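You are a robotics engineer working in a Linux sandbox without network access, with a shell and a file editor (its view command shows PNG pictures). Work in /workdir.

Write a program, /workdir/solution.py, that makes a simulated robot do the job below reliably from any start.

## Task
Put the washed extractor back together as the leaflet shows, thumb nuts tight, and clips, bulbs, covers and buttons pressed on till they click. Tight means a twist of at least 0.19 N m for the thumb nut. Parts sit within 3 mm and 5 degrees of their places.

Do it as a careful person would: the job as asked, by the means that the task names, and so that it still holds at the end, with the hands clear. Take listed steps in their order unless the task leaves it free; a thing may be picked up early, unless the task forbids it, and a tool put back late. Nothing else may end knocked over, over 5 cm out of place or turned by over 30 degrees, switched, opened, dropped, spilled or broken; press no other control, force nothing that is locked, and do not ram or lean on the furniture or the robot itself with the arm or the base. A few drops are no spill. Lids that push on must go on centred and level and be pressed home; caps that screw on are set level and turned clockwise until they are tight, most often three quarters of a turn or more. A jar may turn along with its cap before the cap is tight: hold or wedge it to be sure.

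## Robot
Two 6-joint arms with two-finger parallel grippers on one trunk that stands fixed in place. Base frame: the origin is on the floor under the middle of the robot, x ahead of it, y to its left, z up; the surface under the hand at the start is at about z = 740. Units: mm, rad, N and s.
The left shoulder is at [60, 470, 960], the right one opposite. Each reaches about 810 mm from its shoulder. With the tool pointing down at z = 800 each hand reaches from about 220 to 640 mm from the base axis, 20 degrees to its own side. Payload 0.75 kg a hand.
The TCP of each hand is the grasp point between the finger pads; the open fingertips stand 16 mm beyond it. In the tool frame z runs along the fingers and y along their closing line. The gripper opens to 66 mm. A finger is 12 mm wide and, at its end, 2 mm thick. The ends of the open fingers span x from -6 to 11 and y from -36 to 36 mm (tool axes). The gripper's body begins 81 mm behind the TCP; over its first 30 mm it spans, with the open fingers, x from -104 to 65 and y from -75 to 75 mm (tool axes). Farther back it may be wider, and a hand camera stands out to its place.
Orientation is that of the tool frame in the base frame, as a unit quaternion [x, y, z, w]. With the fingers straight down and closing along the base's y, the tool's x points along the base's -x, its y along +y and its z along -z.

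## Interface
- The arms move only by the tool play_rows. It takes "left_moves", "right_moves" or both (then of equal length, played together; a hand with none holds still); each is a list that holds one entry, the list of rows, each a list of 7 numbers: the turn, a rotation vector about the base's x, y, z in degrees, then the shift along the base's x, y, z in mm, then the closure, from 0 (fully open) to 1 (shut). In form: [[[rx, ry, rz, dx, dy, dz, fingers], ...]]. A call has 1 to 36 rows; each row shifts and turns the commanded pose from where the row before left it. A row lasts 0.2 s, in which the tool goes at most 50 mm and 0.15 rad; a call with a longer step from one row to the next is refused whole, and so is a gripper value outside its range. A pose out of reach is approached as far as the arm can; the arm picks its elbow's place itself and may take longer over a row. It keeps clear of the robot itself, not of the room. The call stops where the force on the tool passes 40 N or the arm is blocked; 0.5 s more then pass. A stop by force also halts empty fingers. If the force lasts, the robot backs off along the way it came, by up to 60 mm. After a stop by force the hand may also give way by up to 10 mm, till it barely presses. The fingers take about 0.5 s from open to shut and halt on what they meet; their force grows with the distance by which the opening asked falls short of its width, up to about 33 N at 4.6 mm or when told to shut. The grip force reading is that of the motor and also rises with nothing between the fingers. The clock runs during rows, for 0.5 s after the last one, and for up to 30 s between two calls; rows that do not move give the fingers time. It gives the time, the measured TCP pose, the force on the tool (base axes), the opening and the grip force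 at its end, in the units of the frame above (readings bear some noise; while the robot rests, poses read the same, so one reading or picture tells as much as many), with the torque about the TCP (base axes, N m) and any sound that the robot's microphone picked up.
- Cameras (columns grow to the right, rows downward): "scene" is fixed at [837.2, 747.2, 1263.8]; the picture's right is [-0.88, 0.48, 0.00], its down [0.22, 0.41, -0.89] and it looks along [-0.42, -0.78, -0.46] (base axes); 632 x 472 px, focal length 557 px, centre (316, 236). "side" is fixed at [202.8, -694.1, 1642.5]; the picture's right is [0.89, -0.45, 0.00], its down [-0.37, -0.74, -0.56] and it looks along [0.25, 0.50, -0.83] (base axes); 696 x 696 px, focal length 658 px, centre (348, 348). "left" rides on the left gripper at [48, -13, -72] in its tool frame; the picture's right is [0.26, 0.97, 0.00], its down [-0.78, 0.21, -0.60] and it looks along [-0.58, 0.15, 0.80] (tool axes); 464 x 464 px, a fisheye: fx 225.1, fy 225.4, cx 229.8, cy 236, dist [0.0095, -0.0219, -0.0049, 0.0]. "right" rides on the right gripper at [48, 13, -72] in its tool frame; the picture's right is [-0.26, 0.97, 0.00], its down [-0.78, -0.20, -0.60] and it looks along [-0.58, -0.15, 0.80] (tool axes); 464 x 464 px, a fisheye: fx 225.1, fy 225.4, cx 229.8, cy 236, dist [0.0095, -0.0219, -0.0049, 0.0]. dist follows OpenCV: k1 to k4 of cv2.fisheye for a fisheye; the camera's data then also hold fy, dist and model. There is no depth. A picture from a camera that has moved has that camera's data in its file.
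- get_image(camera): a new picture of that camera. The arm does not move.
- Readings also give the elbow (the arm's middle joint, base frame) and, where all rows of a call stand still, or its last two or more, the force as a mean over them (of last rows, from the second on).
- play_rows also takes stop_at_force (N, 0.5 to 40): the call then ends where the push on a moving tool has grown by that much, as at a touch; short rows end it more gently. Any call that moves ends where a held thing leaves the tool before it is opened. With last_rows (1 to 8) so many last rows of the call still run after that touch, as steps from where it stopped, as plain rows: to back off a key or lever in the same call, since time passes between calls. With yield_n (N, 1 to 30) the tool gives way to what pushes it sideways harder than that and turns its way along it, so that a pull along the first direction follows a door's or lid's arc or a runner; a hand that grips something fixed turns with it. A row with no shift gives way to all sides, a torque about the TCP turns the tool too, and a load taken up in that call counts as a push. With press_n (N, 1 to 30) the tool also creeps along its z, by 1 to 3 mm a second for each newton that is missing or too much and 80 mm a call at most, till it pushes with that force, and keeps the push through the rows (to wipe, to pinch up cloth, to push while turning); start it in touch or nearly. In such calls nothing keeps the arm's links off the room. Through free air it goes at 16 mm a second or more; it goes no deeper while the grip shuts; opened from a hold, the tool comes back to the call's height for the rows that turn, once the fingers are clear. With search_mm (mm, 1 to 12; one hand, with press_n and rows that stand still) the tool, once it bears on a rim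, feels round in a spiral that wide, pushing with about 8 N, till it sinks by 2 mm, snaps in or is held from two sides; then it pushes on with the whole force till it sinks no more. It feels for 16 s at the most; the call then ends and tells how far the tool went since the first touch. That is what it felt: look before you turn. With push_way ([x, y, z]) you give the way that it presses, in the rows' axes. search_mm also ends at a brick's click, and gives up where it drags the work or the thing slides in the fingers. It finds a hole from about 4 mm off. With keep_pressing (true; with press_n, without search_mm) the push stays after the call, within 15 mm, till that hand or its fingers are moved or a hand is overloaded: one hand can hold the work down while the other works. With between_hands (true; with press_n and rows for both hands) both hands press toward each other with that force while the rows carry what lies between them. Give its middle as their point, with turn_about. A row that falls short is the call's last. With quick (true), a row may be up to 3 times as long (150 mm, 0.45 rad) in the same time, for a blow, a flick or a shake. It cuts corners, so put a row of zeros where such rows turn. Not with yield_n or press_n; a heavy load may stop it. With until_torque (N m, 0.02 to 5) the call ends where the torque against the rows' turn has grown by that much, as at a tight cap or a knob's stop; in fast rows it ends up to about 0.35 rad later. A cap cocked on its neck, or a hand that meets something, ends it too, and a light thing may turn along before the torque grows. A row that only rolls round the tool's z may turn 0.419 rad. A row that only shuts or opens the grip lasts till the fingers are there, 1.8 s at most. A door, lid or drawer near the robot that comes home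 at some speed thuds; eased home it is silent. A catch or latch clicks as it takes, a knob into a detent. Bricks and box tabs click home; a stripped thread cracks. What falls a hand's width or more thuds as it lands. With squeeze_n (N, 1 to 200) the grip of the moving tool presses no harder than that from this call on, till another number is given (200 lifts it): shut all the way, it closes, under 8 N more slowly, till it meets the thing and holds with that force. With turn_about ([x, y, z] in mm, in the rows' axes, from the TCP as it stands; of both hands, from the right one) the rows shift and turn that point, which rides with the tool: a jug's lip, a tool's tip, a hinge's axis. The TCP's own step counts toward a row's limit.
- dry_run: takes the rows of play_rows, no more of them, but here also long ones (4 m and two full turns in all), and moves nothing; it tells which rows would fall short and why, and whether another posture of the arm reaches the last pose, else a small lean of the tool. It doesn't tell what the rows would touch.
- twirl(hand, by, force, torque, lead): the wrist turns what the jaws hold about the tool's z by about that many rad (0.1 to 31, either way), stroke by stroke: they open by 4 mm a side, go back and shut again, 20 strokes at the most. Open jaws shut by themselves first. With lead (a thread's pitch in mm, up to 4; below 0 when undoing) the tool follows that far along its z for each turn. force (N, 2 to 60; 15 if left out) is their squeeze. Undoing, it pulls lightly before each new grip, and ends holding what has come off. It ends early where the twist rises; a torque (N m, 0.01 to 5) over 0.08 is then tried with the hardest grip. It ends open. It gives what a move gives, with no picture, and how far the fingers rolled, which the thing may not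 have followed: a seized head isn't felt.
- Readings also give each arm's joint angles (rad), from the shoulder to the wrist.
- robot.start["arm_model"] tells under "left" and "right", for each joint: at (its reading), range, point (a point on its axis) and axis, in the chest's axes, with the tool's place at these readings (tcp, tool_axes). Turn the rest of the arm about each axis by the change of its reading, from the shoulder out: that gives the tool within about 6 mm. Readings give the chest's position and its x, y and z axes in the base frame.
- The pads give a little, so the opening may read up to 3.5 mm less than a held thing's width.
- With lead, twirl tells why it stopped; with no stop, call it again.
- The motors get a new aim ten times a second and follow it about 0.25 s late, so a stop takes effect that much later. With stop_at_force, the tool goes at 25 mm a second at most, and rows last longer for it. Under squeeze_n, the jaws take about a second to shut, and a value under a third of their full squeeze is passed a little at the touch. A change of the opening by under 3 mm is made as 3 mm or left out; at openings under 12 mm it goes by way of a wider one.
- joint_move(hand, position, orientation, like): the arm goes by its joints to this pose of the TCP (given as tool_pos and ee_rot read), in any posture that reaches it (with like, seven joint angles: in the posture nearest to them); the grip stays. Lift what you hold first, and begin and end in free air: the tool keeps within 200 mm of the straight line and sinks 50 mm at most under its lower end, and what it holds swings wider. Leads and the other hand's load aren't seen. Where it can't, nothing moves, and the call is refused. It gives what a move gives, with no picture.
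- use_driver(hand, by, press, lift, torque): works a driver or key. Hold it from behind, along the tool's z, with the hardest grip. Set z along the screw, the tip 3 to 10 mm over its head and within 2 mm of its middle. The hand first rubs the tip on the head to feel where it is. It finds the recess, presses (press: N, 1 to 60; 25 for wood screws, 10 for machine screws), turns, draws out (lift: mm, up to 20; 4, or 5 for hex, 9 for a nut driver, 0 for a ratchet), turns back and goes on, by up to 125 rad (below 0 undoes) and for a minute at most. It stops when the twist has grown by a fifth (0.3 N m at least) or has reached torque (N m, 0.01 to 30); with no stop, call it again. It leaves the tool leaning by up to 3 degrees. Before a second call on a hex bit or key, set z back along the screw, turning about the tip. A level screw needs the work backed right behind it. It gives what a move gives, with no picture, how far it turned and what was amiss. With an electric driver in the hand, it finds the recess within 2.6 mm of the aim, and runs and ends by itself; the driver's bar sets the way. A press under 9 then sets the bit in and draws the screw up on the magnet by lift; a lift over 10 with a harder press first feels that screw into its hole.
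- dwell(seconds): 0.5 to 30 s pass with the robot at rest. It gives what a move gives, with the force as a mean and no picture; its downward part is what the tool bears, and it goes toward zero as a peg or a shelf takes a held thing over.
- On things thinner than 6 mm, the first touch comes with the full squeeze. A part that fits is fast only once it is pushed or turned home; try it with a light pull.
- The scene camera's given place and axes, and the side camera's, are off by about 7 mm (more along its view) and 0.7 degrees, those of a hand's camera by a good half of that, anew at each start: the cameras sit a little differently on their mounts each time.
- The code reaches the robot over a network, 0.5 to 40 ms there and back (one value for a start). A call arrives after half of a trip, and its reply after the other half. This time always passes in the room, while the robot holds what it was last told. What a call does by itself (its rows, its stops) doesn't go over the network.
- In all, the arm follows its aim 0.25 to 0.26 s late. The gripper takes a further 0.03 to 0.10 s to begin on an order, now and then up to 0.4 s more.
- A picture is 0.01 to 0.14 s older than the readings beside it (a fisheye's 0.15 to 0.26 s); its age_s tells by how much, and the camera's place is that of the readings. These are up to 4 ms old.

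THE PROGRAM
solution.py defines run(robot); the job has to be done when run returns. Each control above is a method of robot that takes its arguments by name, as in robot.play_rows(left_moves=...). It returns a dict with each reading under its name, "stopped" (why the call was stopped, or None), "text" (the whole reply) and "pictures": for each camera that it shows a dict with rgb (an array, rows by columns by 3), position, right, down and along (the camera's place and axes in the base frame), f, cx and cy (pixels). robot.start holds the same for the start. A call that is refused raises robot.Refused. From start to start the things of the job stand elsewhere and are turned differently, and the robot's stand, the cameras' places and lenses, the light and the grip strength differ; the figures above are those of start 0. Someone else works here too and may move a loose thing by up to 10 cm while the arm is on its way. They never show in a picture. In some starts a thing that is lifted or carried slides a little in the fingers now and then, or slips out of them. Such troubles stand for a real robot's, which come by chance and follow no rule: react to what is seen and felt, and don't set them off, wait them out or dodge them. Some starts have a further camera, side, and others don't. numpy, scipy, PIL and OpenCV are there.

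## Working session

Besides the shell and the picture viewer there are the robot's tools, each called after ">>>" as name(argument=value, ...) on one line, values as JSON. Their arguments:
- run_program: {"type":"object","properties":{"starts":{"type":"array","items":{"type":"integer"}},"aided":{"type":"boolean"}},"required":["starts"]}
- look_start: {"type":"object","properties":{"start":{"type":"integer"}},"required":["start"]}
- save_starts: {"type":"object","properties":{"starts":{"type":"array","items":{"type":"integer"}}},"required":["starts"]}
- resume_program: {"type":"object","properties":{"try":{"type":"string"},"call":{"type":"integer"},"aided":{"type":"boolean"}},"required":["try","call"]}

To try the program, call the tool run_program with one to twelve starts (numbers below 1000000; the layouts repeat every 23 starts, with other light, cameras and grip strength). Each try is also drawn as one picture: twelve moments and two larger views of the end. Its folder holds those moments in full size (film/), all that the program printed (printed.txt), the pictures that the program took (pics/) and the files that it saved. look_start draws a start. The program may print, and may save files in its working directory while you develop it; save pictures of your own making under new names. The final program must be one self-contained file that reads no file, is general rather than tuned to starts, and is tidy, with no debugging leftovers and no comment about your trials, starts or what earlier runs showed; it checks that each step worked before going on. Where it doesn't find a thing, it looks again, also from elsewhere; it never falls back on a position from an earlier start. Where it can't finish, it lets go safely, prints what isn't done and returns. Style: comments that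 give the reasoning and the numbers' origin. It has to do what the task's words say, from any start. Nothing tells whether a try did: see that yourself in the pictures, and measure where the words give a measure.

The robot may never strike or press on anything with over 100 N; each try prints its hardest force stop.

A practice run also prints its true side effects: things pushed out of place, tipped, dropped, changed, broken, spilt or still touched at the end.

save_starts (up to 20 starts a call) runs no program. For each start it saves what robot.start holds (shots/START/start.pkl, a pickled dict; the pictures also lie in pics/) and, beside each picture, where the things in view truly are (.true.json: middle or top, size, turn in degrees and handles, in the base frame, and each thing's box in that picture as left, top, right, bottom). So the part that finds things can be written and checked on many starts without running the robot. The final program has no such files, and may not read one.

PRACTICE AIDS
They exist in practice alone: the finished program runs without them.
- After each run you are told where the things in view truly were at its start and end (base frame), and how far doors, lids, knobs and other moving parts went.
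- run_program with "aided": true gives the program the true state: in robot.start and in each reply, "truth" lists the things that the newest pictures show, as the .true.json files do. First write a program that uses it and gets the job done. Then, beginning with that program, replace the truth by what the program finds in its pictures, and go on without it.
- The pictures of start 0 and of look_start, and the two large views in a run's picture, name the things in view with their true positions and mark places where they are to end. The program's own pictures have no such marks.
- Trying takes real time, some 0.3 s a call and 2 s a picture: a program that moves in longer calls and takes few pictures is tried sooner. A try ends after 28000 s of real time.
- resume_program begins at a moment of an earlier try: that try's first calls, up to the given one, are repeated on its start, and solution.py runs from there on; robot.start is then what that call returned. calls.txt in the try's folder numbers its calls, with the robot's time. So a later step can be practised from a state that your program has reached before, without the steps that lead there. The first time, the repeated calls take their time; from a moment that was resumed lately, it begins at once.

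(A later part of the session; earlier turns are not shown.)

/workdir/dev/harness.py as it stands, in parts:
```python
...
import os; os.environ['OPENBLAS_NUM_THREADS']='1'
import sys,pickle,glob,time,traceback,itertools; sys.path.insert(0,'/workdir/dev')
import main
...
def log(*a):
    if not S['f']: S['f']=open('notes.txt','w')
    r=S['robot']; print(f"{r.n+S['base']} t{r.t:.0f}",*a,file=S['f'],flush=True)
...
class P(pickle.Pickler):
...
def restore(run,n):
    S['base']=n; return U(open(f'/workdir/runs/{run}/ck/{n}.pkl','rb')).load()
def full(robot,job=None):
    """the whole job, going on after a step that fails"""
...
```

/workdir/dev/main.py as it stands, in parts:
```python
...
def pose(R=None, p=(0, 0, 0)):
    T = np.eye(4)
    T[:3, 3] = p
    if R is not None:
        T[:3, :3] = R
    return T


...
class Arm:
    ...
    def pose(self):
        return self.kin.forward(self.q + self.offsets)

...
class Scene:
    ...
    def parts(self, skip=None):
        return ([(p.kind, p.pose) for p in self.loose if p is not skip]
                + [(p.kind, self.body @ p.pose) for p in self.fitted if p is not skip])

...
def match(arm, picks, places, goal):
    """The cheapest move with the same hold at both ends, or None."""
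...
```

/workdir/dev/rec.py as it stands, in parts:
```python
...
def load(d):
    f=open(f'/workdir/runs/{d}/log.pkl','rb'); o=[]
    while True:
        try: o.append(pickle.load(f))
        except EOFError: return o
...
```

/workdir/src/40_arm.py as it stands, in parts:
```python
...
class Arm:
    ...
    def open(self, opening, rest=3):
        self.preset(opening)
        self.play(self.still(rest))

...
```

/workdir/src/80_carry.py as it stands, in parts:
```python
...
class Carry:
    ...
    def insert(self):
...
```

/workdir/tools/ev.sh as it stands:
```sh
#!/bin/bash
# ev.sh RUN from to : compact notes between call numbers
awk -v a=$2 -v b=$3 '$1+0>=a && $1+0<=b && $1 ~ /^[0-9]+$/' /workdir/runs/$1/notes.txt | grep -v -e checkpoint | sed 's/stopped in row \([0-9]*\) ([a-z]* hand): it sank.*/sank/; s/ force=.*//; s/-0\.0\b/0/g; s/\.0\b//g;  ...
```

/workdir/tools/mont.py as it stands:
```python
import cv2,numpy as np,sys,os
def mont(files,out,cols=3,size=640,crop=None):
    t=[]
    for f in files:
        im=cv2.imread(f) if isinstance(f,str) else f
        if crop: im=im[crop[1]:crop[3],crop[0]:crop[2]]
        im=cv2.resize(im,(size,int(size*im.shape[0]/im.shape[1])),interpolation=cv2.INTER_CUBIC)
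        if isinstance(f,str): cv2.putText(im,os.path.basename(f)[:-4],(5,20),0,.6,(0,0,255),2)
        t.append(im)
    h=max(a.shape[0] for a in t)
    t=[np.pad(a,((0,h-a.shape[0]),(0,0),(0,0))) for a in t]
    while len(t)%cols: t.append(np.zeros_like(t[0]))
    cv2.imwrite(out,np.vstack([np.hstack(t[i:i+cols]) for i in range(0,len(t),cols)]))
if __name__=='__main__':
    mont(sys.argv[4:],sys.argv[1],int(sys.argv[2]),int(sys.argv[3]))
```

View /workdir/v/m1.png

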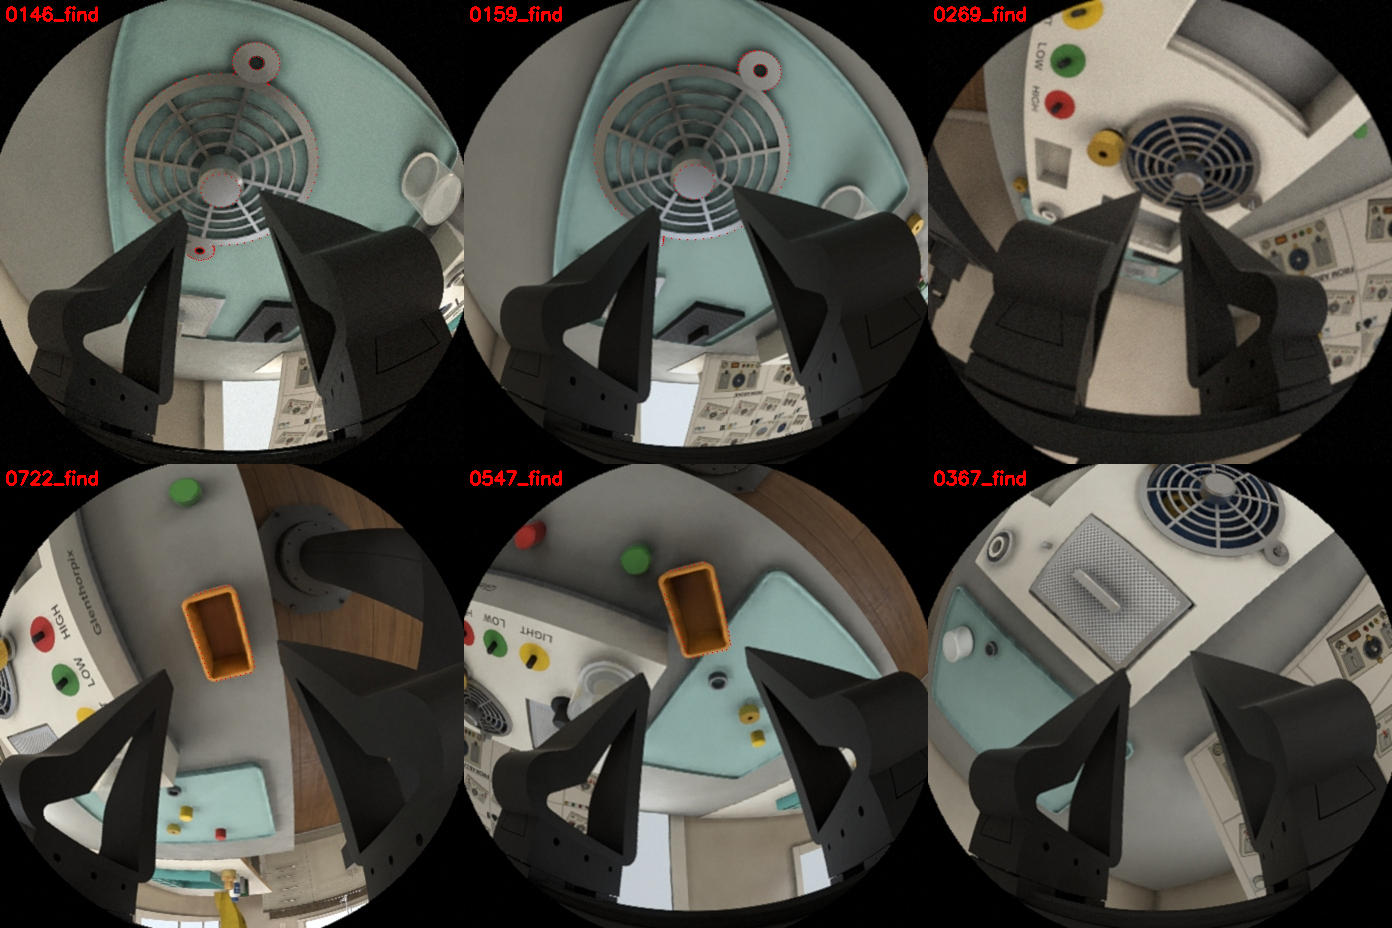

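```bash
cd /workdir && cat > dev/notes.py <<'EOF'
import re,glob,numpy as np
def parse(run):
    out=[]
    for l in open(f'/workdir/runs/{run}/notes.txt'):
        m=re.match(r'(\d+) t(\d+) +(\S+) +(\S+)(.*)',l)
        if not m: continue
        rest=m[5]; name=re.split(r' \w+=',rest+' x=')[0].strip(); d=dict(n=int(m[1]),t=int(m[2]),arm=m[3],tag=m[4],name=name,line=l.strip(),run=run)
        for k,v in re.findall(r'(\w+)=(\[[^\]]*\]|\S+)',rest):
            try: d[k]=np.array([float(x) for x in re.split('[ ,]+',v.strip('[]'))]) if v[0]=='[' else float(v)
            except: d[k]=v
        out.append(d)
    return out
def runs(p): return sorted((g.split('/')[-2] for g in glob.glob(f'/workdir/runs/{p}*/notes.txt')),key=lambda r:int(r.split('start')[1]))
EOF
cat > /tmp/a.py <<'EOF'
import sys; sys.path.insert(0,'/workdir/dev')
from notes import *
import collections
np.set_printoptions(precision=1,suppress=True)
S=collections.defaultdict(list)
for r in runs('014'):
    bad=[]
    for d in parse(r):
        if d['tag']=='sight':
            S[d['name']].append(d['held'])
            if np.abs(d['slid'][:3]).max()>3.2 or np.abs(d['slid'][3:]).max()>5 or d['held']<.45: bad.append(f"{d['n']}{d['name'][:8]} {d['held']:.1f} {np.round(d['slid']).astype(int).tolist()}".replace(', ',' '))
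    print(r[9:],len(bad),'; '.join(bad[:7]))
for k,v in S.items(): print(k,len(v),np.percentile(v,[5,25,50,75])*100)
EOF
python3 /tmp/a.py; grep -h -e 'held thing' -e 'heard' runs/014*/notes.txt | sed 's/.*> //; s/row [0-9]*//' | cut -c1-90 | sort | uniq -c | sort -rn
```

```text
12 3 76impeller 0.9 [1 0 -3 0 0 0]; 325charcoal 0.7 [-4 1 0 0 0 0]; 350charcoal 0.4 [-1 0 -1 0 -1 1]
13 7 389charcoal 0.3 [-1 0 0 0 0 0]; 405charcoal 0.3 [0 -1 -2 0 0 0]; 418charcoal 0.2 [0 0 0 0 0 0]; 448charcoal 0.4 [0 -1 -4 0 0 0]; 476charcoal 0.2 [-1 0 1 0 -1 0]; 537charcoal 0.8 [1 0 5 0 -1 0]; 733lamp cov 0.9 [-3 0 2 1 -5 0]
14 7 484bulb 0.0 [0 0 0 0 0 0]; 486bulb 0.0 [0 0 0 0 0 0]; 588grease c 0.8 [0 0 -4 0 3 0]; 617grease c 0.3 [1 0 2 0 0 0]; 629grease c 0.2 [0 0 0 0 0 0]; 639grease c 0.2 [0 0 0 0 0 0]; 657grease c 0.8 [0 1 4 0 2 0]
15 1 415bulb 0.4 [2 0 1 0 0 0]
16 4 449bulb 0.6 [-1 0 3 0 -2 0]; 469bulb 0.7 [-1 0 3 0 -2 0]; 708grease c 0.2 [1 0 0 0 0 0]; 720grease c 0.2 [0 0 0 0 0 0]
17 0 
18 13 339charcoal 1.0 [0 0 4 0 0 0]; 409grease f 0.8 [-2 0 5 0 0 0]; 463grease f 1.0 [-2 0 5 0 0 -1]; 550bulb 0.2 [-1 0 -1 0 0 0]; 552bulb 0.1 [-1 0 0 0 0 0]; 836grease c 0.7 [4 0 -2 0 -2 0]; 890grease c 0.6 [0 0 3 0 -1 0]
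19 2 551bulb 0.6 [0 0 4 0 -1 0]; 636grease c 0.7 [0 0 -4 0 1 0]
20 12 315charcoal 0.3 [1 1 0 0 -1 -3]; 372charcoal 0.3 [1 0 -2 0 0 0]; 394charcoal 0.7 [-3 0 2 1 -6 2]; 525bulb 0.3 [-2 0 -2 0 0 0]; 528bulb 0.4 [-1 -1 0 0 1 0]; 539bulb 0.3 [-3 0 1 0 1 0]; 551bulb 0.4 [-2 0 5 0 2 0]
21 2 576grease c 1.0 [2 0 -6 0 1 0]; 666green bu 0.4 [0 0 0 0 0 0]
22 46 353charcoal 0.4 [-1 0 1 0 -2 -1]; 365charcoal 0.3 [-1 0 0 1 -1 -2]; 377charcoal 0.3 [-3 0 4 0 -2 -2]; 391charcoal 0.1 [0 0 0 0 0 0]; 434charcoal 0.2 [-1 0 0 0 -1 0]; 446charcoal 0.1 [-1 0 2 0 0 0]; 458charcoal 0.1 [1 0 -1 0 0 -1]
31 10 767grease f 0.9 [1 0 -4 1 -1 0]; 822grease f 0.8 [-2 0 4 0 0 0]; 914grease f 0.8 [-4 0 0 0 2 0]; 967grease f 1.0 [-1 1 0 -1 -6 0]; 979grease f 0.8 [-1 0 4 0 3 -1]; 1082grease f 0.6 [0 -1 3 0 2 -1]; 1222clip 0.4 [0 0 0 0 0 0]
impeller 31 [84.5 89.  92.  93. ]
thumb nut 48 [57.7 65.8 70.  76. ]
guard 28 [52.4 79.  83.  87.2]
charcoal filter 128 [10.4 34.  69.  89.2]
grease filter 108 [52. 73. 85. 93.]
clip 53 [35.6 64.  76.  80. ]
bulb 101 [33. 57. 67. 73.]
lamp cover 45 [71.2 77.  81.  84. ]
grease cup 68 [16.7 51.8 68.  76. ]
red button 25 [40.4 65.  74.  85. ]
yellow button 26 [54.5 60.2 66.5 77.8]
green button 22 [29.1 47.2 67.  76.8]
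     88 heard: snap
      5 stopped in  (right hand): the held thing left the tool
      4 heard: pop
      2 heard: thud, thud
      1 the right: [2.1, 4.9, -5.3] | stopped in  (right hand): the held thing left the tool
      1 the right: [-0.4, -0.6, -7.4] | heard: snap | stopped in  (right hand): it sank and bears 
      1 the left: [1.0, -0.9, -8.1] | heard: snap | stopped in  (left hand): it sank and bears aga
      1 stopped in  (left hand): the held thing left the tool
      1 heard: pop | stopped in  (right hand): the force on the tool passed its limit at 42 N (the
```

```bash
cd /workdir && tools/ev.sh 014_start12 300 378 | grep -v ' body '; echo; tools/ev.sh 014_start14 578 668 | grep -v ' body '
```

```text
300 r inspect charcoal at=[0.7 3.8 -29.6] want=-32.50 sup=0.67 true=[538,-114,771] y-93 t0
300 l MOVE charcoal at=[616.6 402.3 743] tilts=[-20.1 -20] cost=112.31 to=seat
303 l find charcoal merit=0.75 moved=[0.5 -0.7 -0.8 0 0 0.1]
306 l find charcoal merit=0.71 moved=[-0.6 -0.6 1.2 -0.1 0 0.1]
309 l grip off=[-0.3 -0.7 0 -0.1 0.5 0] missed=0.72 width=6.90 want=8
312 l sight charcoal held=0.60 slid=[-0.1 0 -0.3 0 0 -0.1] w=6.70
314 l sight charcoal held=0.58 slid=[0.4 0.1 0.2 0 -0.3 0.1] w=6.70
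316 l offered at=[0 0.8 2.6]
317 lower[1.5 1.5 -0.8][1.2 1.7 -2.3]
319 > the left: [1.4, 0.4, -15.4] | sank
320 l searched at=[1.2 4.6 -17.6]
321 lower[1.3 5.9 -18.5]
325 l sight charcoal held=0.67 slid=[-3.5 0.6 0 -0.1 -0.3 0.2] w=6.70
327 l offered at=[0.1 0.1 3.4]
328 lower[-0.5 -0.7 -4.2][0.1 -0.9 -12.5][-1 -0.4 -20.1][1.5 3.8 -21.3]
332 > the left: [1, -0.2, -13.6] | sank
333 l searched at=[1.3 10.3 -33.1]
337 l sight charcoal held=0.46 slid=[-2.1 -1 2.4 0 -2.2 0.2] w=6.70
339 l offered at=[0.7 -0.2 3.1]
340 lower[0 -1 -3.6][0.1 -0.8 -11.3][0.5 2.1 -15.4][0.4 3 -19.8][-0.3 2 -24][0.2 3.1 -24.5]
346 > the left: [1.8, 0.6, -6.4] | sank
347 l searched at=[-0.5 6.2 -30.7]
348 lower[-0.4 6 -30.8]
350 l sight charcoal held=0.37 slid=[-0.8 -0.1 -0.9 -0.2 -0.9 0.9] w=6.70
353 l rest off=[4.3 1.2 -2.5 0.2 0.7 0.5]
355 - SETBACK why=the charcoal doesn't go in
355 l MOVE charcoal at=[621.4 401.2 743.5] tilts=[8.1 8] cost=132.05 to=seat
357 l find charcoal merit=0.65 moved=[-0.8 4 -0.3 0 0.1 -0.4]
359 l find charcoal merit=0.62 moved=[-0.1 2.1 3.8 -0.1 -0.1 0.1]
364 l grip off=[-0.1 -0.2 0.1 0 -0.2 0] missed=0.27 width=38.90 want=36
366 - SETBACK why=no good grip on the charcoal
366 l MOVE charcoal at=[615.3 400.1 746.9] tilts=[-10 -10] cost=132.17 to=seat
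368 l find charcoal merit=0.78 moved=[-1.3 -1.3 -0.2 0 0 0]
371 l find charcoal merit=0.84 moved=[-0.5 -1.9 -2.3 0 0.1 0.1]
373 l grip off=[-0.3 1.1 -0.2 0.3 0.4 0.1] missed=0.99 width=38.90 want=36
375 - SETBACK why=no good grip on the charcoal
375 l MOVE charcoal at=[618.6 398.3 744.5] tilts=[8.3 8] cost=139.25 to=seat
377 l find charcoal merit=0.97 moved=[0.7 1.7 -2.7 -0.1 0 0.1]

579 l inspect lamp cover at=[0.8 -0.9 -1.9] want=1.00 sup=0.75 true=[378,45,810] y-92 t0
579 l MOVE grease cup at=[417.9 447.2 739.9] tilts=[14.9 15] cost=226.93 to=[320 0 740]
581 l find grease cup merit=0.40 moved=[-0.5 0.7 1.7 0.1 0.1 0]
583 l find grease cup merit=0.38 moved=[0.4 -0.1 0.2 0 0 0.1]
585 l grip off=[0.1 1.1 -0.8 -0.2 -0.2 -0.2] missed=1.21 width=32.70 want=33
588 l sight grease cup held=0.80 slid=[-0.2 -0.3 -3.8 -0.4 2.6 0] w=32.40
591 l rest off=[1 -0.5 2.2 -0.3 0.3 0.1]
593 r MOVE grease cup at=[320.1 -0.6 740] tilts=[15 15] cost=92.57 to=seat
596 r find grease cup merit=0.65 moved=[-5.4 0.7 1.3 0 0 0.4]
598 r find grease cup merit=0.69 moved=[-0.3 -0.8 1.2 -0.3 0 -0.7]
600 r grip off=[0.8 -0.1 1.4 -0.4 0.1 -0.1] missed=1.50 width=32.70 want=33
603 r sight grease cup held=0.70 slid=[-0.6 0.3 -2.5 0.2 -0.2 -0.2] w=32.40
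606 r sight grease cup held=0.68 slid=[0.1 0 -0.2 0.1 0.3 0] w=32.40
608 r offered at=[-0.3 0.1 2.7]
609 lower[-1.8 1.4 1.7]
610 > the right: [0.3, -2.9, -5.7] | sank
611 r searched at=[0.1 2.6 -4.1]
612 lower[2.3 3 -9.9][2.4 3.4 -11.4]
617 r sight grease cup held=0.31 slid=[0.8 0.1 2.5 -0.2 -0.5 0] w=32.40
619 r offered at=[0.5 0 2.6]
620 lower[-0.2 -0.5 -4.8][-0.2 -0.5 -11.3][0.3 0 -13.7][0.1 0.9 -13.7]
624 > the right: [0.2, 0, 0.1]
625 r searched at=[0.5 -0.1 -13.8]
626 lower[0.6 0.4 -14]
629 r sight grease cup held=0.19 slid=[0 0.1 0.1 0.1 0 0.2] w=32.40
631 r offered at=[-0.2 -0.1 3.2]
632 lower[-0.1 -0.5 -4.6][-0.5 0.4 -12.6][-0.6 0.8 -13.6]
635 > the right: [0.9, 0.3, 0]
636 r searched at=[0.6 0.9 -13.4]
637 lower[0.6 1.4 -13.7]
639 r sight grease cup held=0.18 slid=[0.1 0 0.2 0 -0.1 0.2] w=32.40
642 r rest off=[-0.5 -0.2 -0.7 1 0.5 0]
644 - SETBACK why=the grease cup doesn't go in
644 r MOVE grease cup at=[318 -5.9 742.5] tilts=[8 8] cost=71.57 to=seat
646 r find grease cup merit=0.71 moved=[9 4.2 1.7 0 0 -0.4]
649 r find grease cup merit=0.66 moved=[0.3 -0.3 -1.3 -0.3 0 0.2]
654 r grip off=[0.8 -4.5 1 1.2 0.1 0.2] missed=3.33 width=32.70 want=33
657 r sight grease cup held=0.83 slid=[0.2 0.6 3.6 -0.1 2.2 0.1] w=32.70
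661 r sight grease cup held=0.83 slid=[0.5 0.1 -0.8 0 2 0.1] w=32.70
663 r offered at=[0.3 0 3.1]
664 lower[0.4 -0.2 -5.7][0.4 0 -13.4][0 0.5 -15.6][-0.2 1.7 -16.9]
```

```bash
cd /workdir && R=runs/014_start; python3 tools/mont.py v/m1.png 3 464 ${R}12/o/0314_sight.jpg ${R}12/o/0325_sight.jpg ${R}12/o/0350_sight.jpg ${R}14/o/0606_sight.jpg ${R}14/o/0617_sight.jpg ${R}14/o/0629_sight.jpg
```

```text
(no output)
```

View /workdir/v/m1.png

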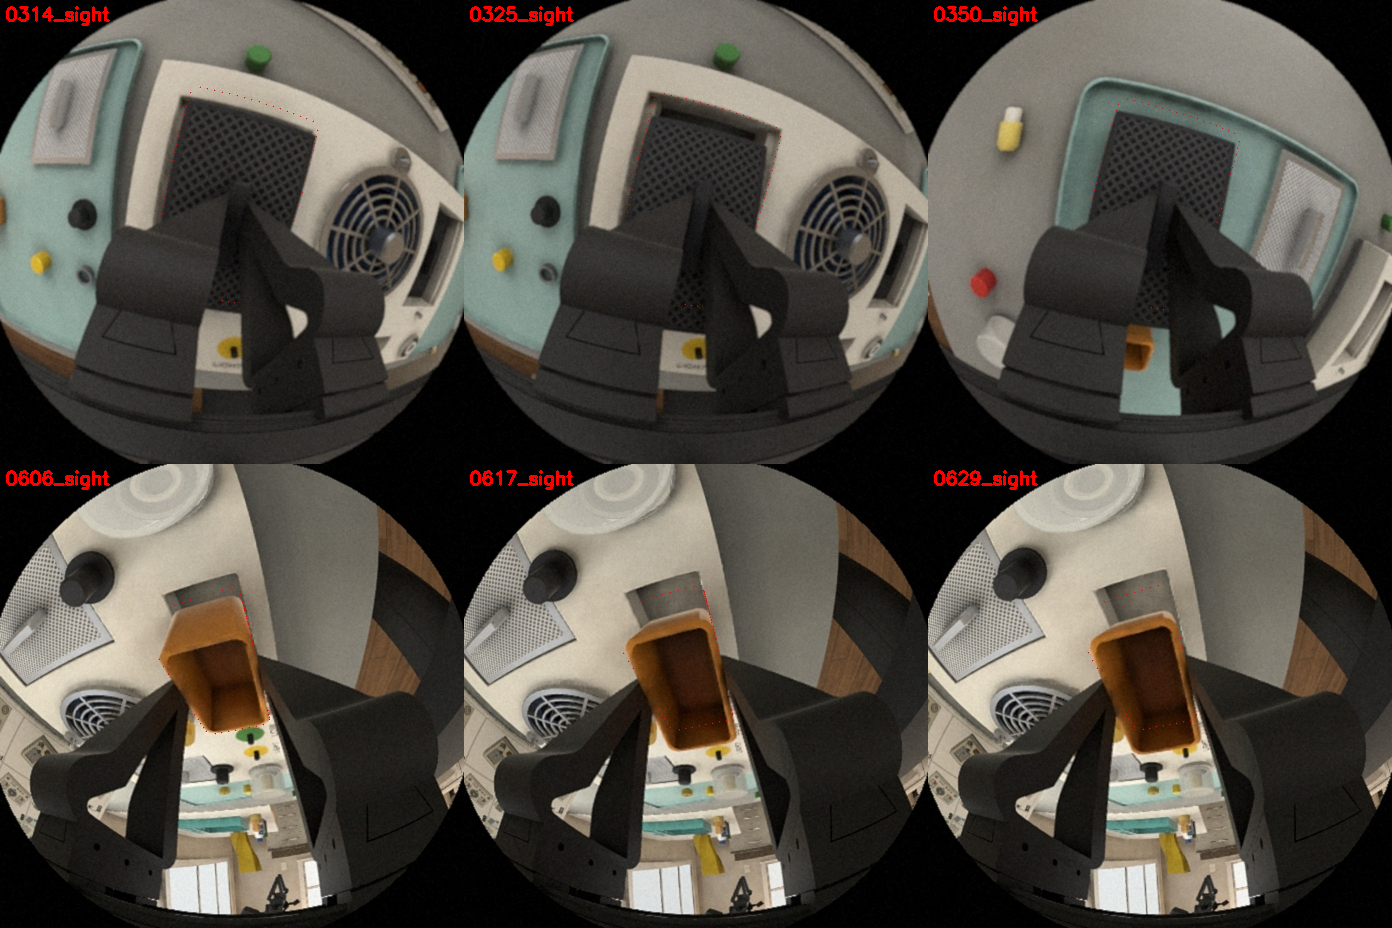

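```bash
cd /workdir && cp dev/main.py dev/main014.py && du -sh runs/014_start12 runs && df -h /workdir | tail -1 && cat > dev/extract.py <<'EOF'
"""replay a run with the code it ran with and save the inputs of each look: python extract.py RUN [maxcall]"""
import sys,os; sys.path.insert(0,'/workdir/dev')
import harness as H
from harness import *
run=sys.argv[1]; top=int(sys.argv[2]) if len(sys.argv)>2 else 9999
class Stream:
    Refused=RuntimeError
    def __init__(s,run,skip):
        s.f=open(f'/workdir/runs/{run}/log.pkl','rb'); s.start=pickle.load(s.f)[2]; s.n=0; s.t=0; s.truth=None
        for _ in range(skip): s.next()
    def next(s):
        try: e=pickle.load(s.f)
        except EOFError: raise SystemExit
        s.n+=1; s.truth=e[2].get('truth') or s.truth
        if s.n>top: raise SystemExit
        return e
    def __getattr__(s,name):
        def call(**kw):
            e=s.next(); assert e[0]==name,(s.n,name,e[0]); return e[2]
        return call
n0=min(int(os.path.basename(f)[:-4]) for f in glob.glob(f'/workdir/runs/{run}/ck/*.pkl'))
R=Stream(run,n0); S['robot']=R; job=restore(run,n0); S['base']=0
os.makedirs(f'/workdir/data/{run}',exist_ok=True); os.chdir(f'/workdir/data/{run}'); S['f']=open('/dev/null','w'); H.save=lambda *a:None
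last={}
def note(arm,picture,tag,part=None,body_pose=None,**kw):
    if 'truth' in kw and picture is None and R.truth is not None: R.get_image()
    if tag in('find','sight','inspect','search'):
        c=last.get('c'); d=dict(n=R.n,tag=tag,arm=arm.name,picture=picture,mount=arm.mount,truth=R.truth,body=job.scene.body,leaflet=job.scene.leaflet,result=part and part[1],width=arm.width)
        if tag!='search': d.update(kind=c.kind,hold=last['hold'],before=last['pose'],parts=job.scene.parts(c.part),seat=c.seat,seen_body=c.body)
        else: d.update(parts=job.scene.parts())
        with open(f'{R.n}.pkl','wb') as f: P(f).dump(d)
main.note=note
for name in('find','look','inspect'):
    def wrapit(fn):
        def g(self,*a): last.update(c=self,hold=None if self.hold is None else self.hold.copy(),pose=self.part.pose.copy()); return fn(self,*a)
        return g
    setattr(Carry,name,wrapit(getattr(Carry,name)))
full(R,job)
EOF
(for n in 12 13 14 15 16 17; do python3 dev/extract.py 014_start$n 950; done > /tmp/x1.log 2>&1 &) ; (for n in 18 19 20 21 22 31; do python3 dev/extract.py 014_start$n 950; done > /tmp/x2.log 2>&1 &) ; sleep 1; tools/ev.sh 014_start13 60 116 | grep -v ' body '; echo; tools/ev.sh 014_start13 218 232| grep -v ' body '; tools/ev.sh 014_start18 60 90 | grep -v ' body '
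```

```text
209M	runs/014_start12
4.6G	runs
/dev/vda        252G  6.7G   75G   9% /
64 survey 19 [516. 62.] [] []
64 l MOVE impeller at=[402.6 451.7 742.2] tilts=[-20 -20] cost=110.81 to=seat
66 l find impeller merit=0.96 moved=[0.1 -0.2 0.3 0 0 0]
68 l find impeller merit=0.88 moved=[-0.2 0 -0.1 0 0.1 0]
70 l grip off=[0 0 0.8 0 -0.2 -0.1] missed=0.84 width=20.90 want=22
73 l sight impeller held=0.93 slid=[0.3 0.3 -0.8 -0.1 -0.6 -0.1] w=20.90
75 l sight impeller held=0.90 slid=[0 -0.1 0.1 0.2 -0.1 0.1] w=20.90
76 l offered at=[0.1 -0.2 2.7]
77 lower[-0.2 -0.4 -3.9][-0.4 -1.3 -11.8][0 -0.1 -19.4][0.2 0.1 -19.6]
81 > the left: [-0.7, 0.4, -16.5] | sank
82 l searched at=[0.6 -0.2 -35.8]
85 l sight impeller held=0.94 slid=[-0.3 0 -0.1 -0.1 -1.1 0] w=20.90
87 l offered at=[0.4 -0.6 3.7]
88 lower[1.3 1.7 -2.2][-0.5 0 -8.9][0.5 0.3 -9.5]
91 > the left: [-0.8, 0.1, -26.5] | sank
92 l searched at=[0.8 -0.5 -35.6]
95 l sight impeller held=0.93 slid=[-0.9 0 -0.6 0 -3.3 0] w=20.90
100 l offered at=[1.5 -0.3 3.4]
101 lower[-1.1 -0.1 -3.4][0.2 0.2 -9.9][0.9 0.9 -10.6]
104 > the left: [-1.5, 0.6, -26.1] | sank
105 l searched at=[0.7 -0.3 -36.5]
108 l sight impeller held=0.84 slid=[-0.9 0 -0.1 -0.4 -2.5 -0.4] w=20.90
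110 l rest off=[-0.1 0.6 -0.4 0.5 -0.2 0]
112 - SETBACK why=the impeller doesn't go in
112 l MOVE impeller at=[402.8 452.1 742.4] tilts=[14.9 15] cost=113.89 to=seat
114 l find impeller merit=0.95 moved=[1.7 1 -0.4 0 0 0]

218 r sight guard held=0.90 slid=[-0.1 -0.1 -1 0.1 -0.3 -0.3] w=22.50
220 r rest off=[0.2 -0.1 -1.1 -0.7 -0.9 0.4]
222 l MOVE guard at=[339.9 -9.9 740] tilts=[21 21] cost=101.66 to=seat
225 l find guard merit=0.12 moved=[-0.6 1.3 -0.7 0.2 -0.1 0]
225 - SETBACK why=the guard isn't where it was
228 r search found=[]
231 l search found=[]
64 survey 19 [478. -96.] [] []
64 l MOVE impeller at=[354.6 299.1 742.9] tilts=[-10 -10] cost=191.12 to=[410 -40 793]
66 l find impeller merit=0.98 moved=[0.1 1.3 0 0 0.1 0]
68 l find impeller merit=0.94 moved=[1 0 0.3 0 0 0]
70 l grip off=[-0.5 0.1 0.4 -0.3 -0.3 -0.3] missed=0.72 width=21.10 want=22
73 l sight impeller held=0.93 slid=[-0.1 0.2 -2.1 0.2 0.2 0.1] w=21.10
76 l rest off=[3.8 -2.5 -9 0.3 1.5 -0.3]
78 r MOVE impeller at=[413 -41.7 793] tilts=[8 8] cost=57.64 to=seat
81 r find impeller merit=0.42 moved=[-5 -2.7 -0.6 0 0.1 0]
84 r find impeller merit=0.24 moved=[0.6 -0.5 1.2 0 0.1 0]
84 - SETBACK why=the impeller isn't where it was
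86 r search found=[]
89 l search found=[]
```

```bash
cd /workdir && f(){ tools/ev.sh 014_start$1 $2 $3 | grep -v -e ' body ' -e ' find ' -e 'FAILED Trace' ${4:+-e "$4"}; echo; }; f 21 100 153 ; f 16 190 240; f 15 170 225 
```

```text
100 lower[-1.1 0 -16.5][-1.2 0.1 -23.5][-1.4 0.2 -30.7][-1.4 0.1 -36.6]
106 r inspect impeller at=[-1.2 0.3 -37.1] want=-36.00 sup=0.84 true=[508,-103,770] y-174 t0
106 r MOVE nut at=[455.6 -417.6 743.1] tilts=[8 8] cost=38.70 to=seat
114 r grip off=[0.2 0.4 0.1 -0.6 0.3 0.2] missed=0.98 width=23.70 want=24.60
117 r sight nut held=0.67 slid=[-2.6 -0.6 2.1 0.1 -0.8 0] w=23.70
120 r sight nut held=0.73 slid=[-0.7 -0.1 0.8 0.1 -0.8 0] w=23.70
125 r offered at=[-0.2 0.4 -3.1]
126 lower[1 -0.6 -11.8]
129 r inspect nut at=[0 0 -9.8] want=-12.50 sup=0.06 true=
129 r SWEEP tilt=0 by=240.00 cost=29.35
131 r inspect nut at=[-0.2 0.2 -16.2] want=-12.50 sup=0.11 true=
139 r stroke by=240.00 before=[0.2 1 -12.4] after=[1.1 0 -12.1] start=-0.02 twist=0.11 F=[-7.4 -7.2 -3.7] w=5.30 true=
146 r stroke by=240.00 before=[-0.4 -1 -12.4] after=[-0.4 -0.3 -13] start=0.06 twist=0.19 F=[11.4 8.8 0] w=5.30 true=
153 r stroke by=240.00 before=[0.9 -0.8 -14.9] after=[2.4 -0.1 -14.9] start=0.16 twist=0.11 F=[-7.9 -7.7 -6.5] w=5.50 true=

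190 lower[-0.1 -0.4 1.8]
193 r inspect guard at=[-0.4 0.3 2.4] want=0.00 sup=0.71 true=[545,11,803] y90 t0
193 r MOVE nut at=[528.1 -260.8 743.3] tilts=[21 21] cost=98.89 to=seat
200 r grip off=[-0.9 -0.6 -0.1 0.1 -0.8 0.3] missed=0.98 width=23.70 want=24.60
203 r sight nut held=0.55 slid=[-2.6 -0.7 2.4 0 0.2 0] w=23.70
205 r sight nut held=0.81 slid=[-1.6 -0.3 2.1 0 1.1 0] w=23.70
208 r offered at=[-0.1 0 16.6]
209 lower[-0.1 0.1 10.2]
212 r inspect nut at=[0.4 0.3 8.3] want=9.00 sup=0.10 true=
212 l SWEEP tilt=27 by=105.00 cost=63.50
215 l inspect nut at=[-0.3 -0.1 7.6] want=9.00 sup=0.16 true=
222 l stroke by=105.00 before=[0 0.2 8.6] after=[1.5 -7.9 2.1] start=0.06 twist=0.08 F=[-15 11.4 6.4] w=0.00 true=
224 > heard: thud, thud
229 l stroke by=105.00 before=[-0.4 0.7 8.2] after=[-4.5 -3.3 5.2] start=0.04 twist=0.10 F=[-9.4 6.3 0.8] w=0.00 true=
236 l stroke by=105.00 before=[-1.1 -0.1 9.1] after=[0.4 -1 7.2] start=-0.00 twist=0.09 F=[-11.1 7.9 1.8] w=0.00 true=

170 r grip off=[0.4 0.7 0.9 0 0.7 0] missed=0.96 width=22.80 want=22
173 r sight guard held=0.80 slid=[0.1 0.1 0 -0.1 2.5 -0.6] w=22.80
177 r sight guard held=0.74 slid=[0 0.1 0 0.2 0.2 -0.1] w=22.80
182 r offered at=[0.4 -0.2 15.3]
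183 lower[-2.3 0.9 10.9][-2 -0.7 2.6][-1.7 -0.6 1.6]
188 r inspect guard at=[-1.7 -0.2 0.5] want=0.00 sup=0.79 true=[493,-41,803] y90 t0
188 l MOVE nut at=[470.2 257.8 743.8] tilts=[21 21] cost=95.90 to=seat
196 l grip off=[-0.2 0 0.2 -0.3 -0.6 0.7] missed=0.61 width=23.30 want=24.60
199 l sight nut held=0.63 slid=[-0.6 0.4 1.4 0 0.6 0] w=23.30
201 l sight nut held=0.62 slid=[-1.9 0.6 3 0 0.3 0] w=23.30
206 l offered at=[-0.6 -1.1 17.4]
207 lower[0.2 2 13.8][-0.1 0.9 9.7]
211 l inspect nut at=[-0.2 0.2 9.1] want=9.00 sup=0.15 true=
211 r SWEEP tilt=0 by=240.00 cost=22.65
214 r inspect nut at=[0 0 8.1] want=9.00 sup=0.14 true=
222 r stroke by=240.00 before=[1.3 -1.4 3.4] after=[1.2 -1.4 5] start=-0.04 twist=0.10 F=[-3.8 -4.2 -10.9] w=5.50 true=
```

```bash
cd /workdir && R=runs/014_start; python3 tools/mont.py v/m1.png 3 464 ${R}21/o/0120_sight.jpg ${R}16/o/0205_sight.jpg ${R}15/o/0201_sight.jpg ${R}21/o/0129_inspect.jpg ${R}16/o/0212_inspect.jpg ${R}15/o/0211_inspect.jpg; cat /tmp/x1.log /tmp/x2.log | tail -5; ls data/*|wc -l
```

```text
106
```

View /workdir/v/m1.png

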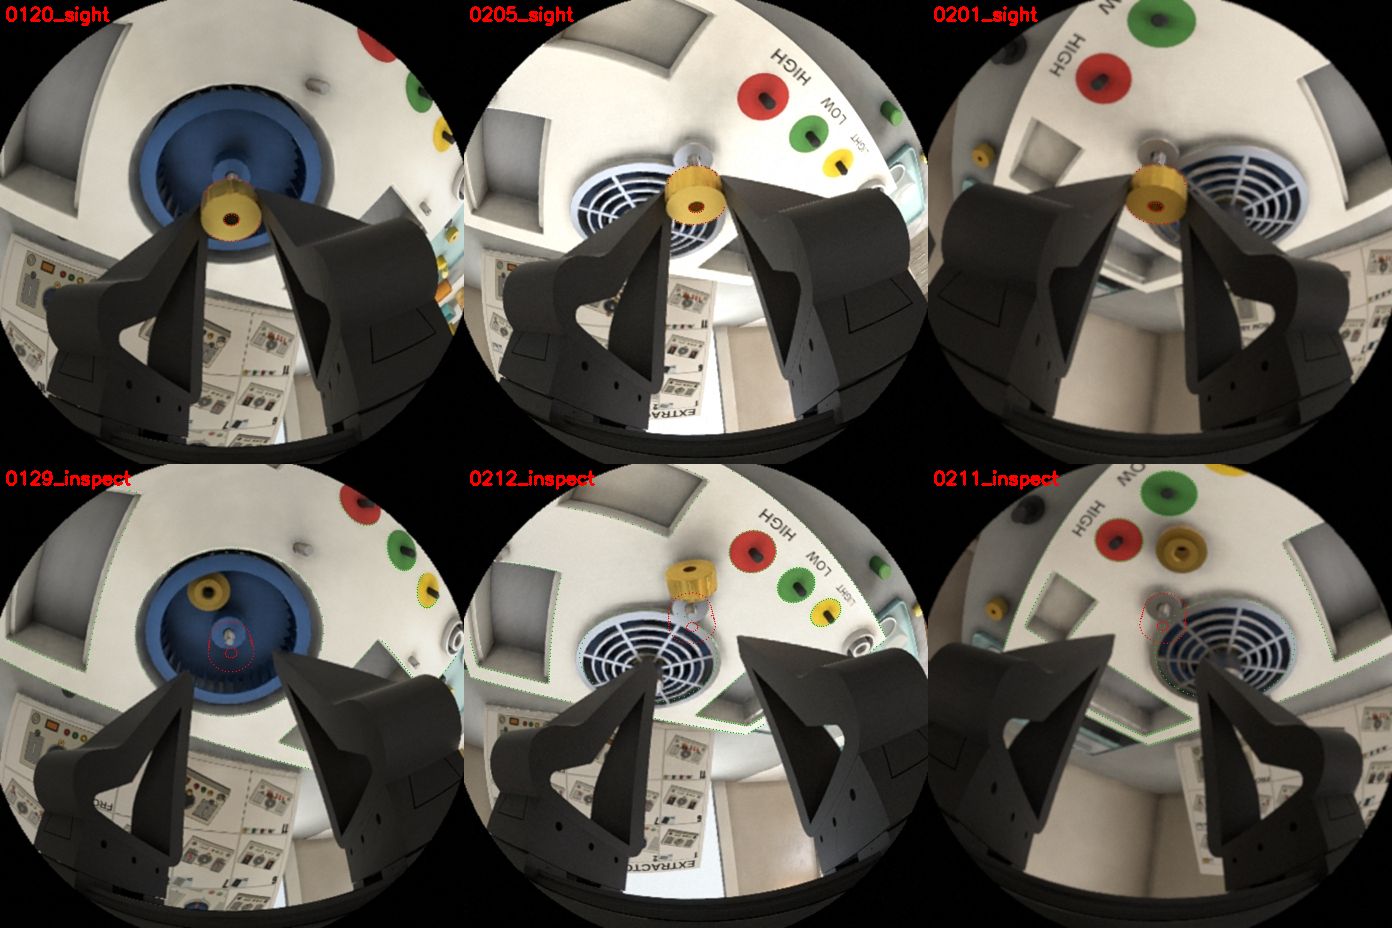

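```bash
cd /workdir && sleep 240; cat /tmp/x1.log /tmp/x2.log | tail -5; for d in data/*; do echo -n "$d $(ls $d | wc -l); "; done; pgrep -f extract.py | wc -l; f(){ tools/ev.sh 014_start$1 $2 $3 | grep -v -e ' body ' -e 'FAILED Trace' ${4:+-e "$4"}; echo; }; f 14 355 392; f 15 380 412; f 13 645 680
```

```text
    return reduction(axis=axis, out=out, **passkwargs)
RecursionError: maximum recursion depth exceeded
END ["can't multiply sequence by non-int of type 'numpy.bool'", "can't multiply sequence by non-int of type 'numpy.bool'", "the bulb doesn't click", 'no green button is in sight and in reach']
END ["can't multiply sequence by non-int of type 'numpy.bool'", "can't multiply sequence by non-int of type 'numpy.bool'"]
END ["can't multiply sequence by non-int of type 'numpy.bool'", "can't multiply sequence by non-int of type 'numpy.bool'"]
data/014_start12 118; data/014_start13 151; data/014_start14 137; data/014_start15 101; data/014_start16 131; data/014_start17 79; data/014_start18 185; data/014_start19 126; data/014_start20 148; data/014_start21 124; data/014_start22 143; data/014_start31 200; 0
356 l find bulb merit=0.80 moved=[0 -2.6 0.9 -1.3 0 0]
358 l find bulb merit=0.71 moved=[0.4 -0.5 -0.7 -0.6 0 0]
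363 l grip off=[0.2 1 -0.3 -0.7 0.2 0] missed=2.17 width=18.90 want=16.00
365 - SETBACK why=no good grip on the bulb
365 l MOVE bulb at=[382.8 378.3 747.7] tilts=[0 0] cost=263.53 to=[388.3 132.7 752]
367 l find bulb merit=0.79 moved=[-0.3 6 2 3.6 0 0]
369 l find bulb merit=0.77 moved=[-0.4 -0.6 0.5 -0.7 0 0]
371 l grip off=[0.5 0.2 0.7 -0.1 0.2 0.1] missed=0.85 width=14.60 want=16.00
374 l sight bulb held=0.58 slid=[-0.3 -0.2 -1.4 0 0 -0.3] w=14.60
377 l rest off=[-0.4 -0.2 -1.6 -0.1 0.4 0.1]
379 l MOVE bulb at=[388 132.7 752] tilts=[40 -50] cost=187.27 to=seat
381 l find bulb merit=0.59 moved=[0.3 -1.3 -3 -0.5 0 0]
383 l find bulb merit=0.72 moved=[-0.4 0.4 -1.6 0.1 -0.1 0]
388 l grip off=[0 -0.4 -1.2 -1 -0.4 0.7] missed=1.16 width=14.60 want=16.00
391 l sight bulb held=0.70 slid=[-1.1 0.1 0.3 0.1 0.6 0.2] w=14.60

380 l inspect clip at=[0.2 0 -1.9] want=1.00 sup=0.94 true=[429,80,802] y-70 t0
380 l MOVE bulb at=[288.8 108.5 748] tilts=[25 -65] cost=240.75 to=seat
382 l find bulb merit=0.71 moved=[-0.1 -0.8 3.2 -0.6 0 0]
384 l find bulb merit=0.68 moved=[-0.4 -0.1 0.6 0.2 0 0]
386 l grip off=[-0.5 -0.4 0.9 -0.2 -0.2 0.6] missed=0.97 width=19.40 want=16.00
388 - SETBACK why=no good grip on the bulb
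388 l MOVE bulb at=[292.2 110.5 748.5] tilts=[45 -45] cost=282.30 to=seat
390 l find bulb merit=0.49 moved=[-0.3 -5.9 27.8 170.1 0.2 0]
390 - SETBACK why=the bulb has moved
390 l MOVE bulb at=[316.2 125.7 748.8] tilts=[25 -65] cost=189.74 to=seat
392 l find bulb merit=0.54 moved=[0.6 -1.1 23.2 177.8 0.2 0]
392 - SETBACK why=the bulb has moved
392 l MOVE bulb at=[301.6 107.5 748.2] tilts=[40 -50] cost=275.57 to=seat
394 l find bulb merit=0.76 moved=[0 -2.2 -5.5 -0.5 0 0]
396 l find bulb merit=0.72 moved=[0.4 -0.6 -2.4 -0.8 -0.1 0]
397 > stopped in row 4 (left hand): the force on the tool passed its limit at 43 N (the readings are from after the stop)
398 > stopped in row 4 (left hand): the force on the tool passed its limit at 41 N (the readings are from after the stop)
399 > stopped in row 4 (left hand): the force on the tool passed its limit at 43 N (the readings are from after the stop)
400 > stopped in row 4 (left hand): the force on the tool passed its limit at 47 N (the readings are from after the stop)
400 l grip off=[-22.5 0.4 -11.3 -0.5 -2.3 2.4] missed=25.60 width=28.60 want=16.00
402 - SETBACK why=no good grip on the bulb
402 l MOVE bulb at=[299.6 99.5 747.8] tilts=[0 0] cost=292.00 to=[379.9 56.3 801.5]
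404 l find bulb merit=0.65 moved=[0.1 2.6 1.9 2.1 0 0]
407 l find bulb merit=0.61 moved=[-0.7 -0.8 0.2 0.8 0.1 0]
412 l grip off=[-2.9 -1.9 -0.1 0.2 0 -0.7] missed=4.20 width=14.60 want=16.00

647 r inspect clip at=[-0.1 0.1 -1.2] want=1.00 sup=0.90 true=[499,-69,802] y-71 t0
647 r MOVE bulb at=[347.1 -106.8 747.8] tilts=[25 -65] cost=234.99 to=seat
649 r find bulb merit=0.71 moved=[0.6 2.2 0.1 -1.9 0 0]
651 r find bulb merit=0.65 moved=[1.2 0.1 -1.3 0.3 0 0]
654 r grip off=[-0.7 -1.2 -0.3 0.9 -0.5 -0.1] missed=0.80 width=19.10 want=16.00
656 - SETBACK why=no good grip on the bulb
656 r MOVE bulb at=[349.6 -107.3 746] tilts=[0 0] cost=290.00 to=[459.2 -176.3 752]
658 r find bulb merit=0.82 moved=[0.5 -4 -1.7 -2.2 0 0]
660 r find bulb merit=0.69 moved=[-0.9 -0.3 0.4 0.3 0 0]
663 r grip off=[-0.1 -0.1 0.1 0.4 -0.8 -0.1] missed=0.67 width=14.50 want=16.00
666 r sight bulb held=0.60 slid=[-0.2 -0.4 -0.5 0 -0.2 0] w=14.50
669 r rest off=[0.5 -1.1 -4.6 -0.5 -0.4 -0.1]
670 > stopped in row 1 (right hand): the force on the tool passed its limit at 40 N (the readings are from after the stop)
671 r MOVE bulb at=[460.2 -176.6 752] tilts=[30 -60] cost=187.51 to=seat
673 r find bulb merit=0.67 moved=[1.1 -9.3 11.2 -19.1 0 0]
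673 - SETBACK why=the bulb has moved
673 r MOVE bulb at=[451.6 -188.4 750.9] tilts=[50 -40] cost=187.51 to=seat
675 r find bulb merit=0.60 moved=[-1.2 0 -1 -0.4 0 0]
677 r find bulb merit=0.63 moved=[1.3 0.8 -2.8 0.1 0 0]
680 r grip off=[-0.5 0.2 -0.5 0 -0.8 -0.2] missed=1.13 width=14.50 want=16.00
```

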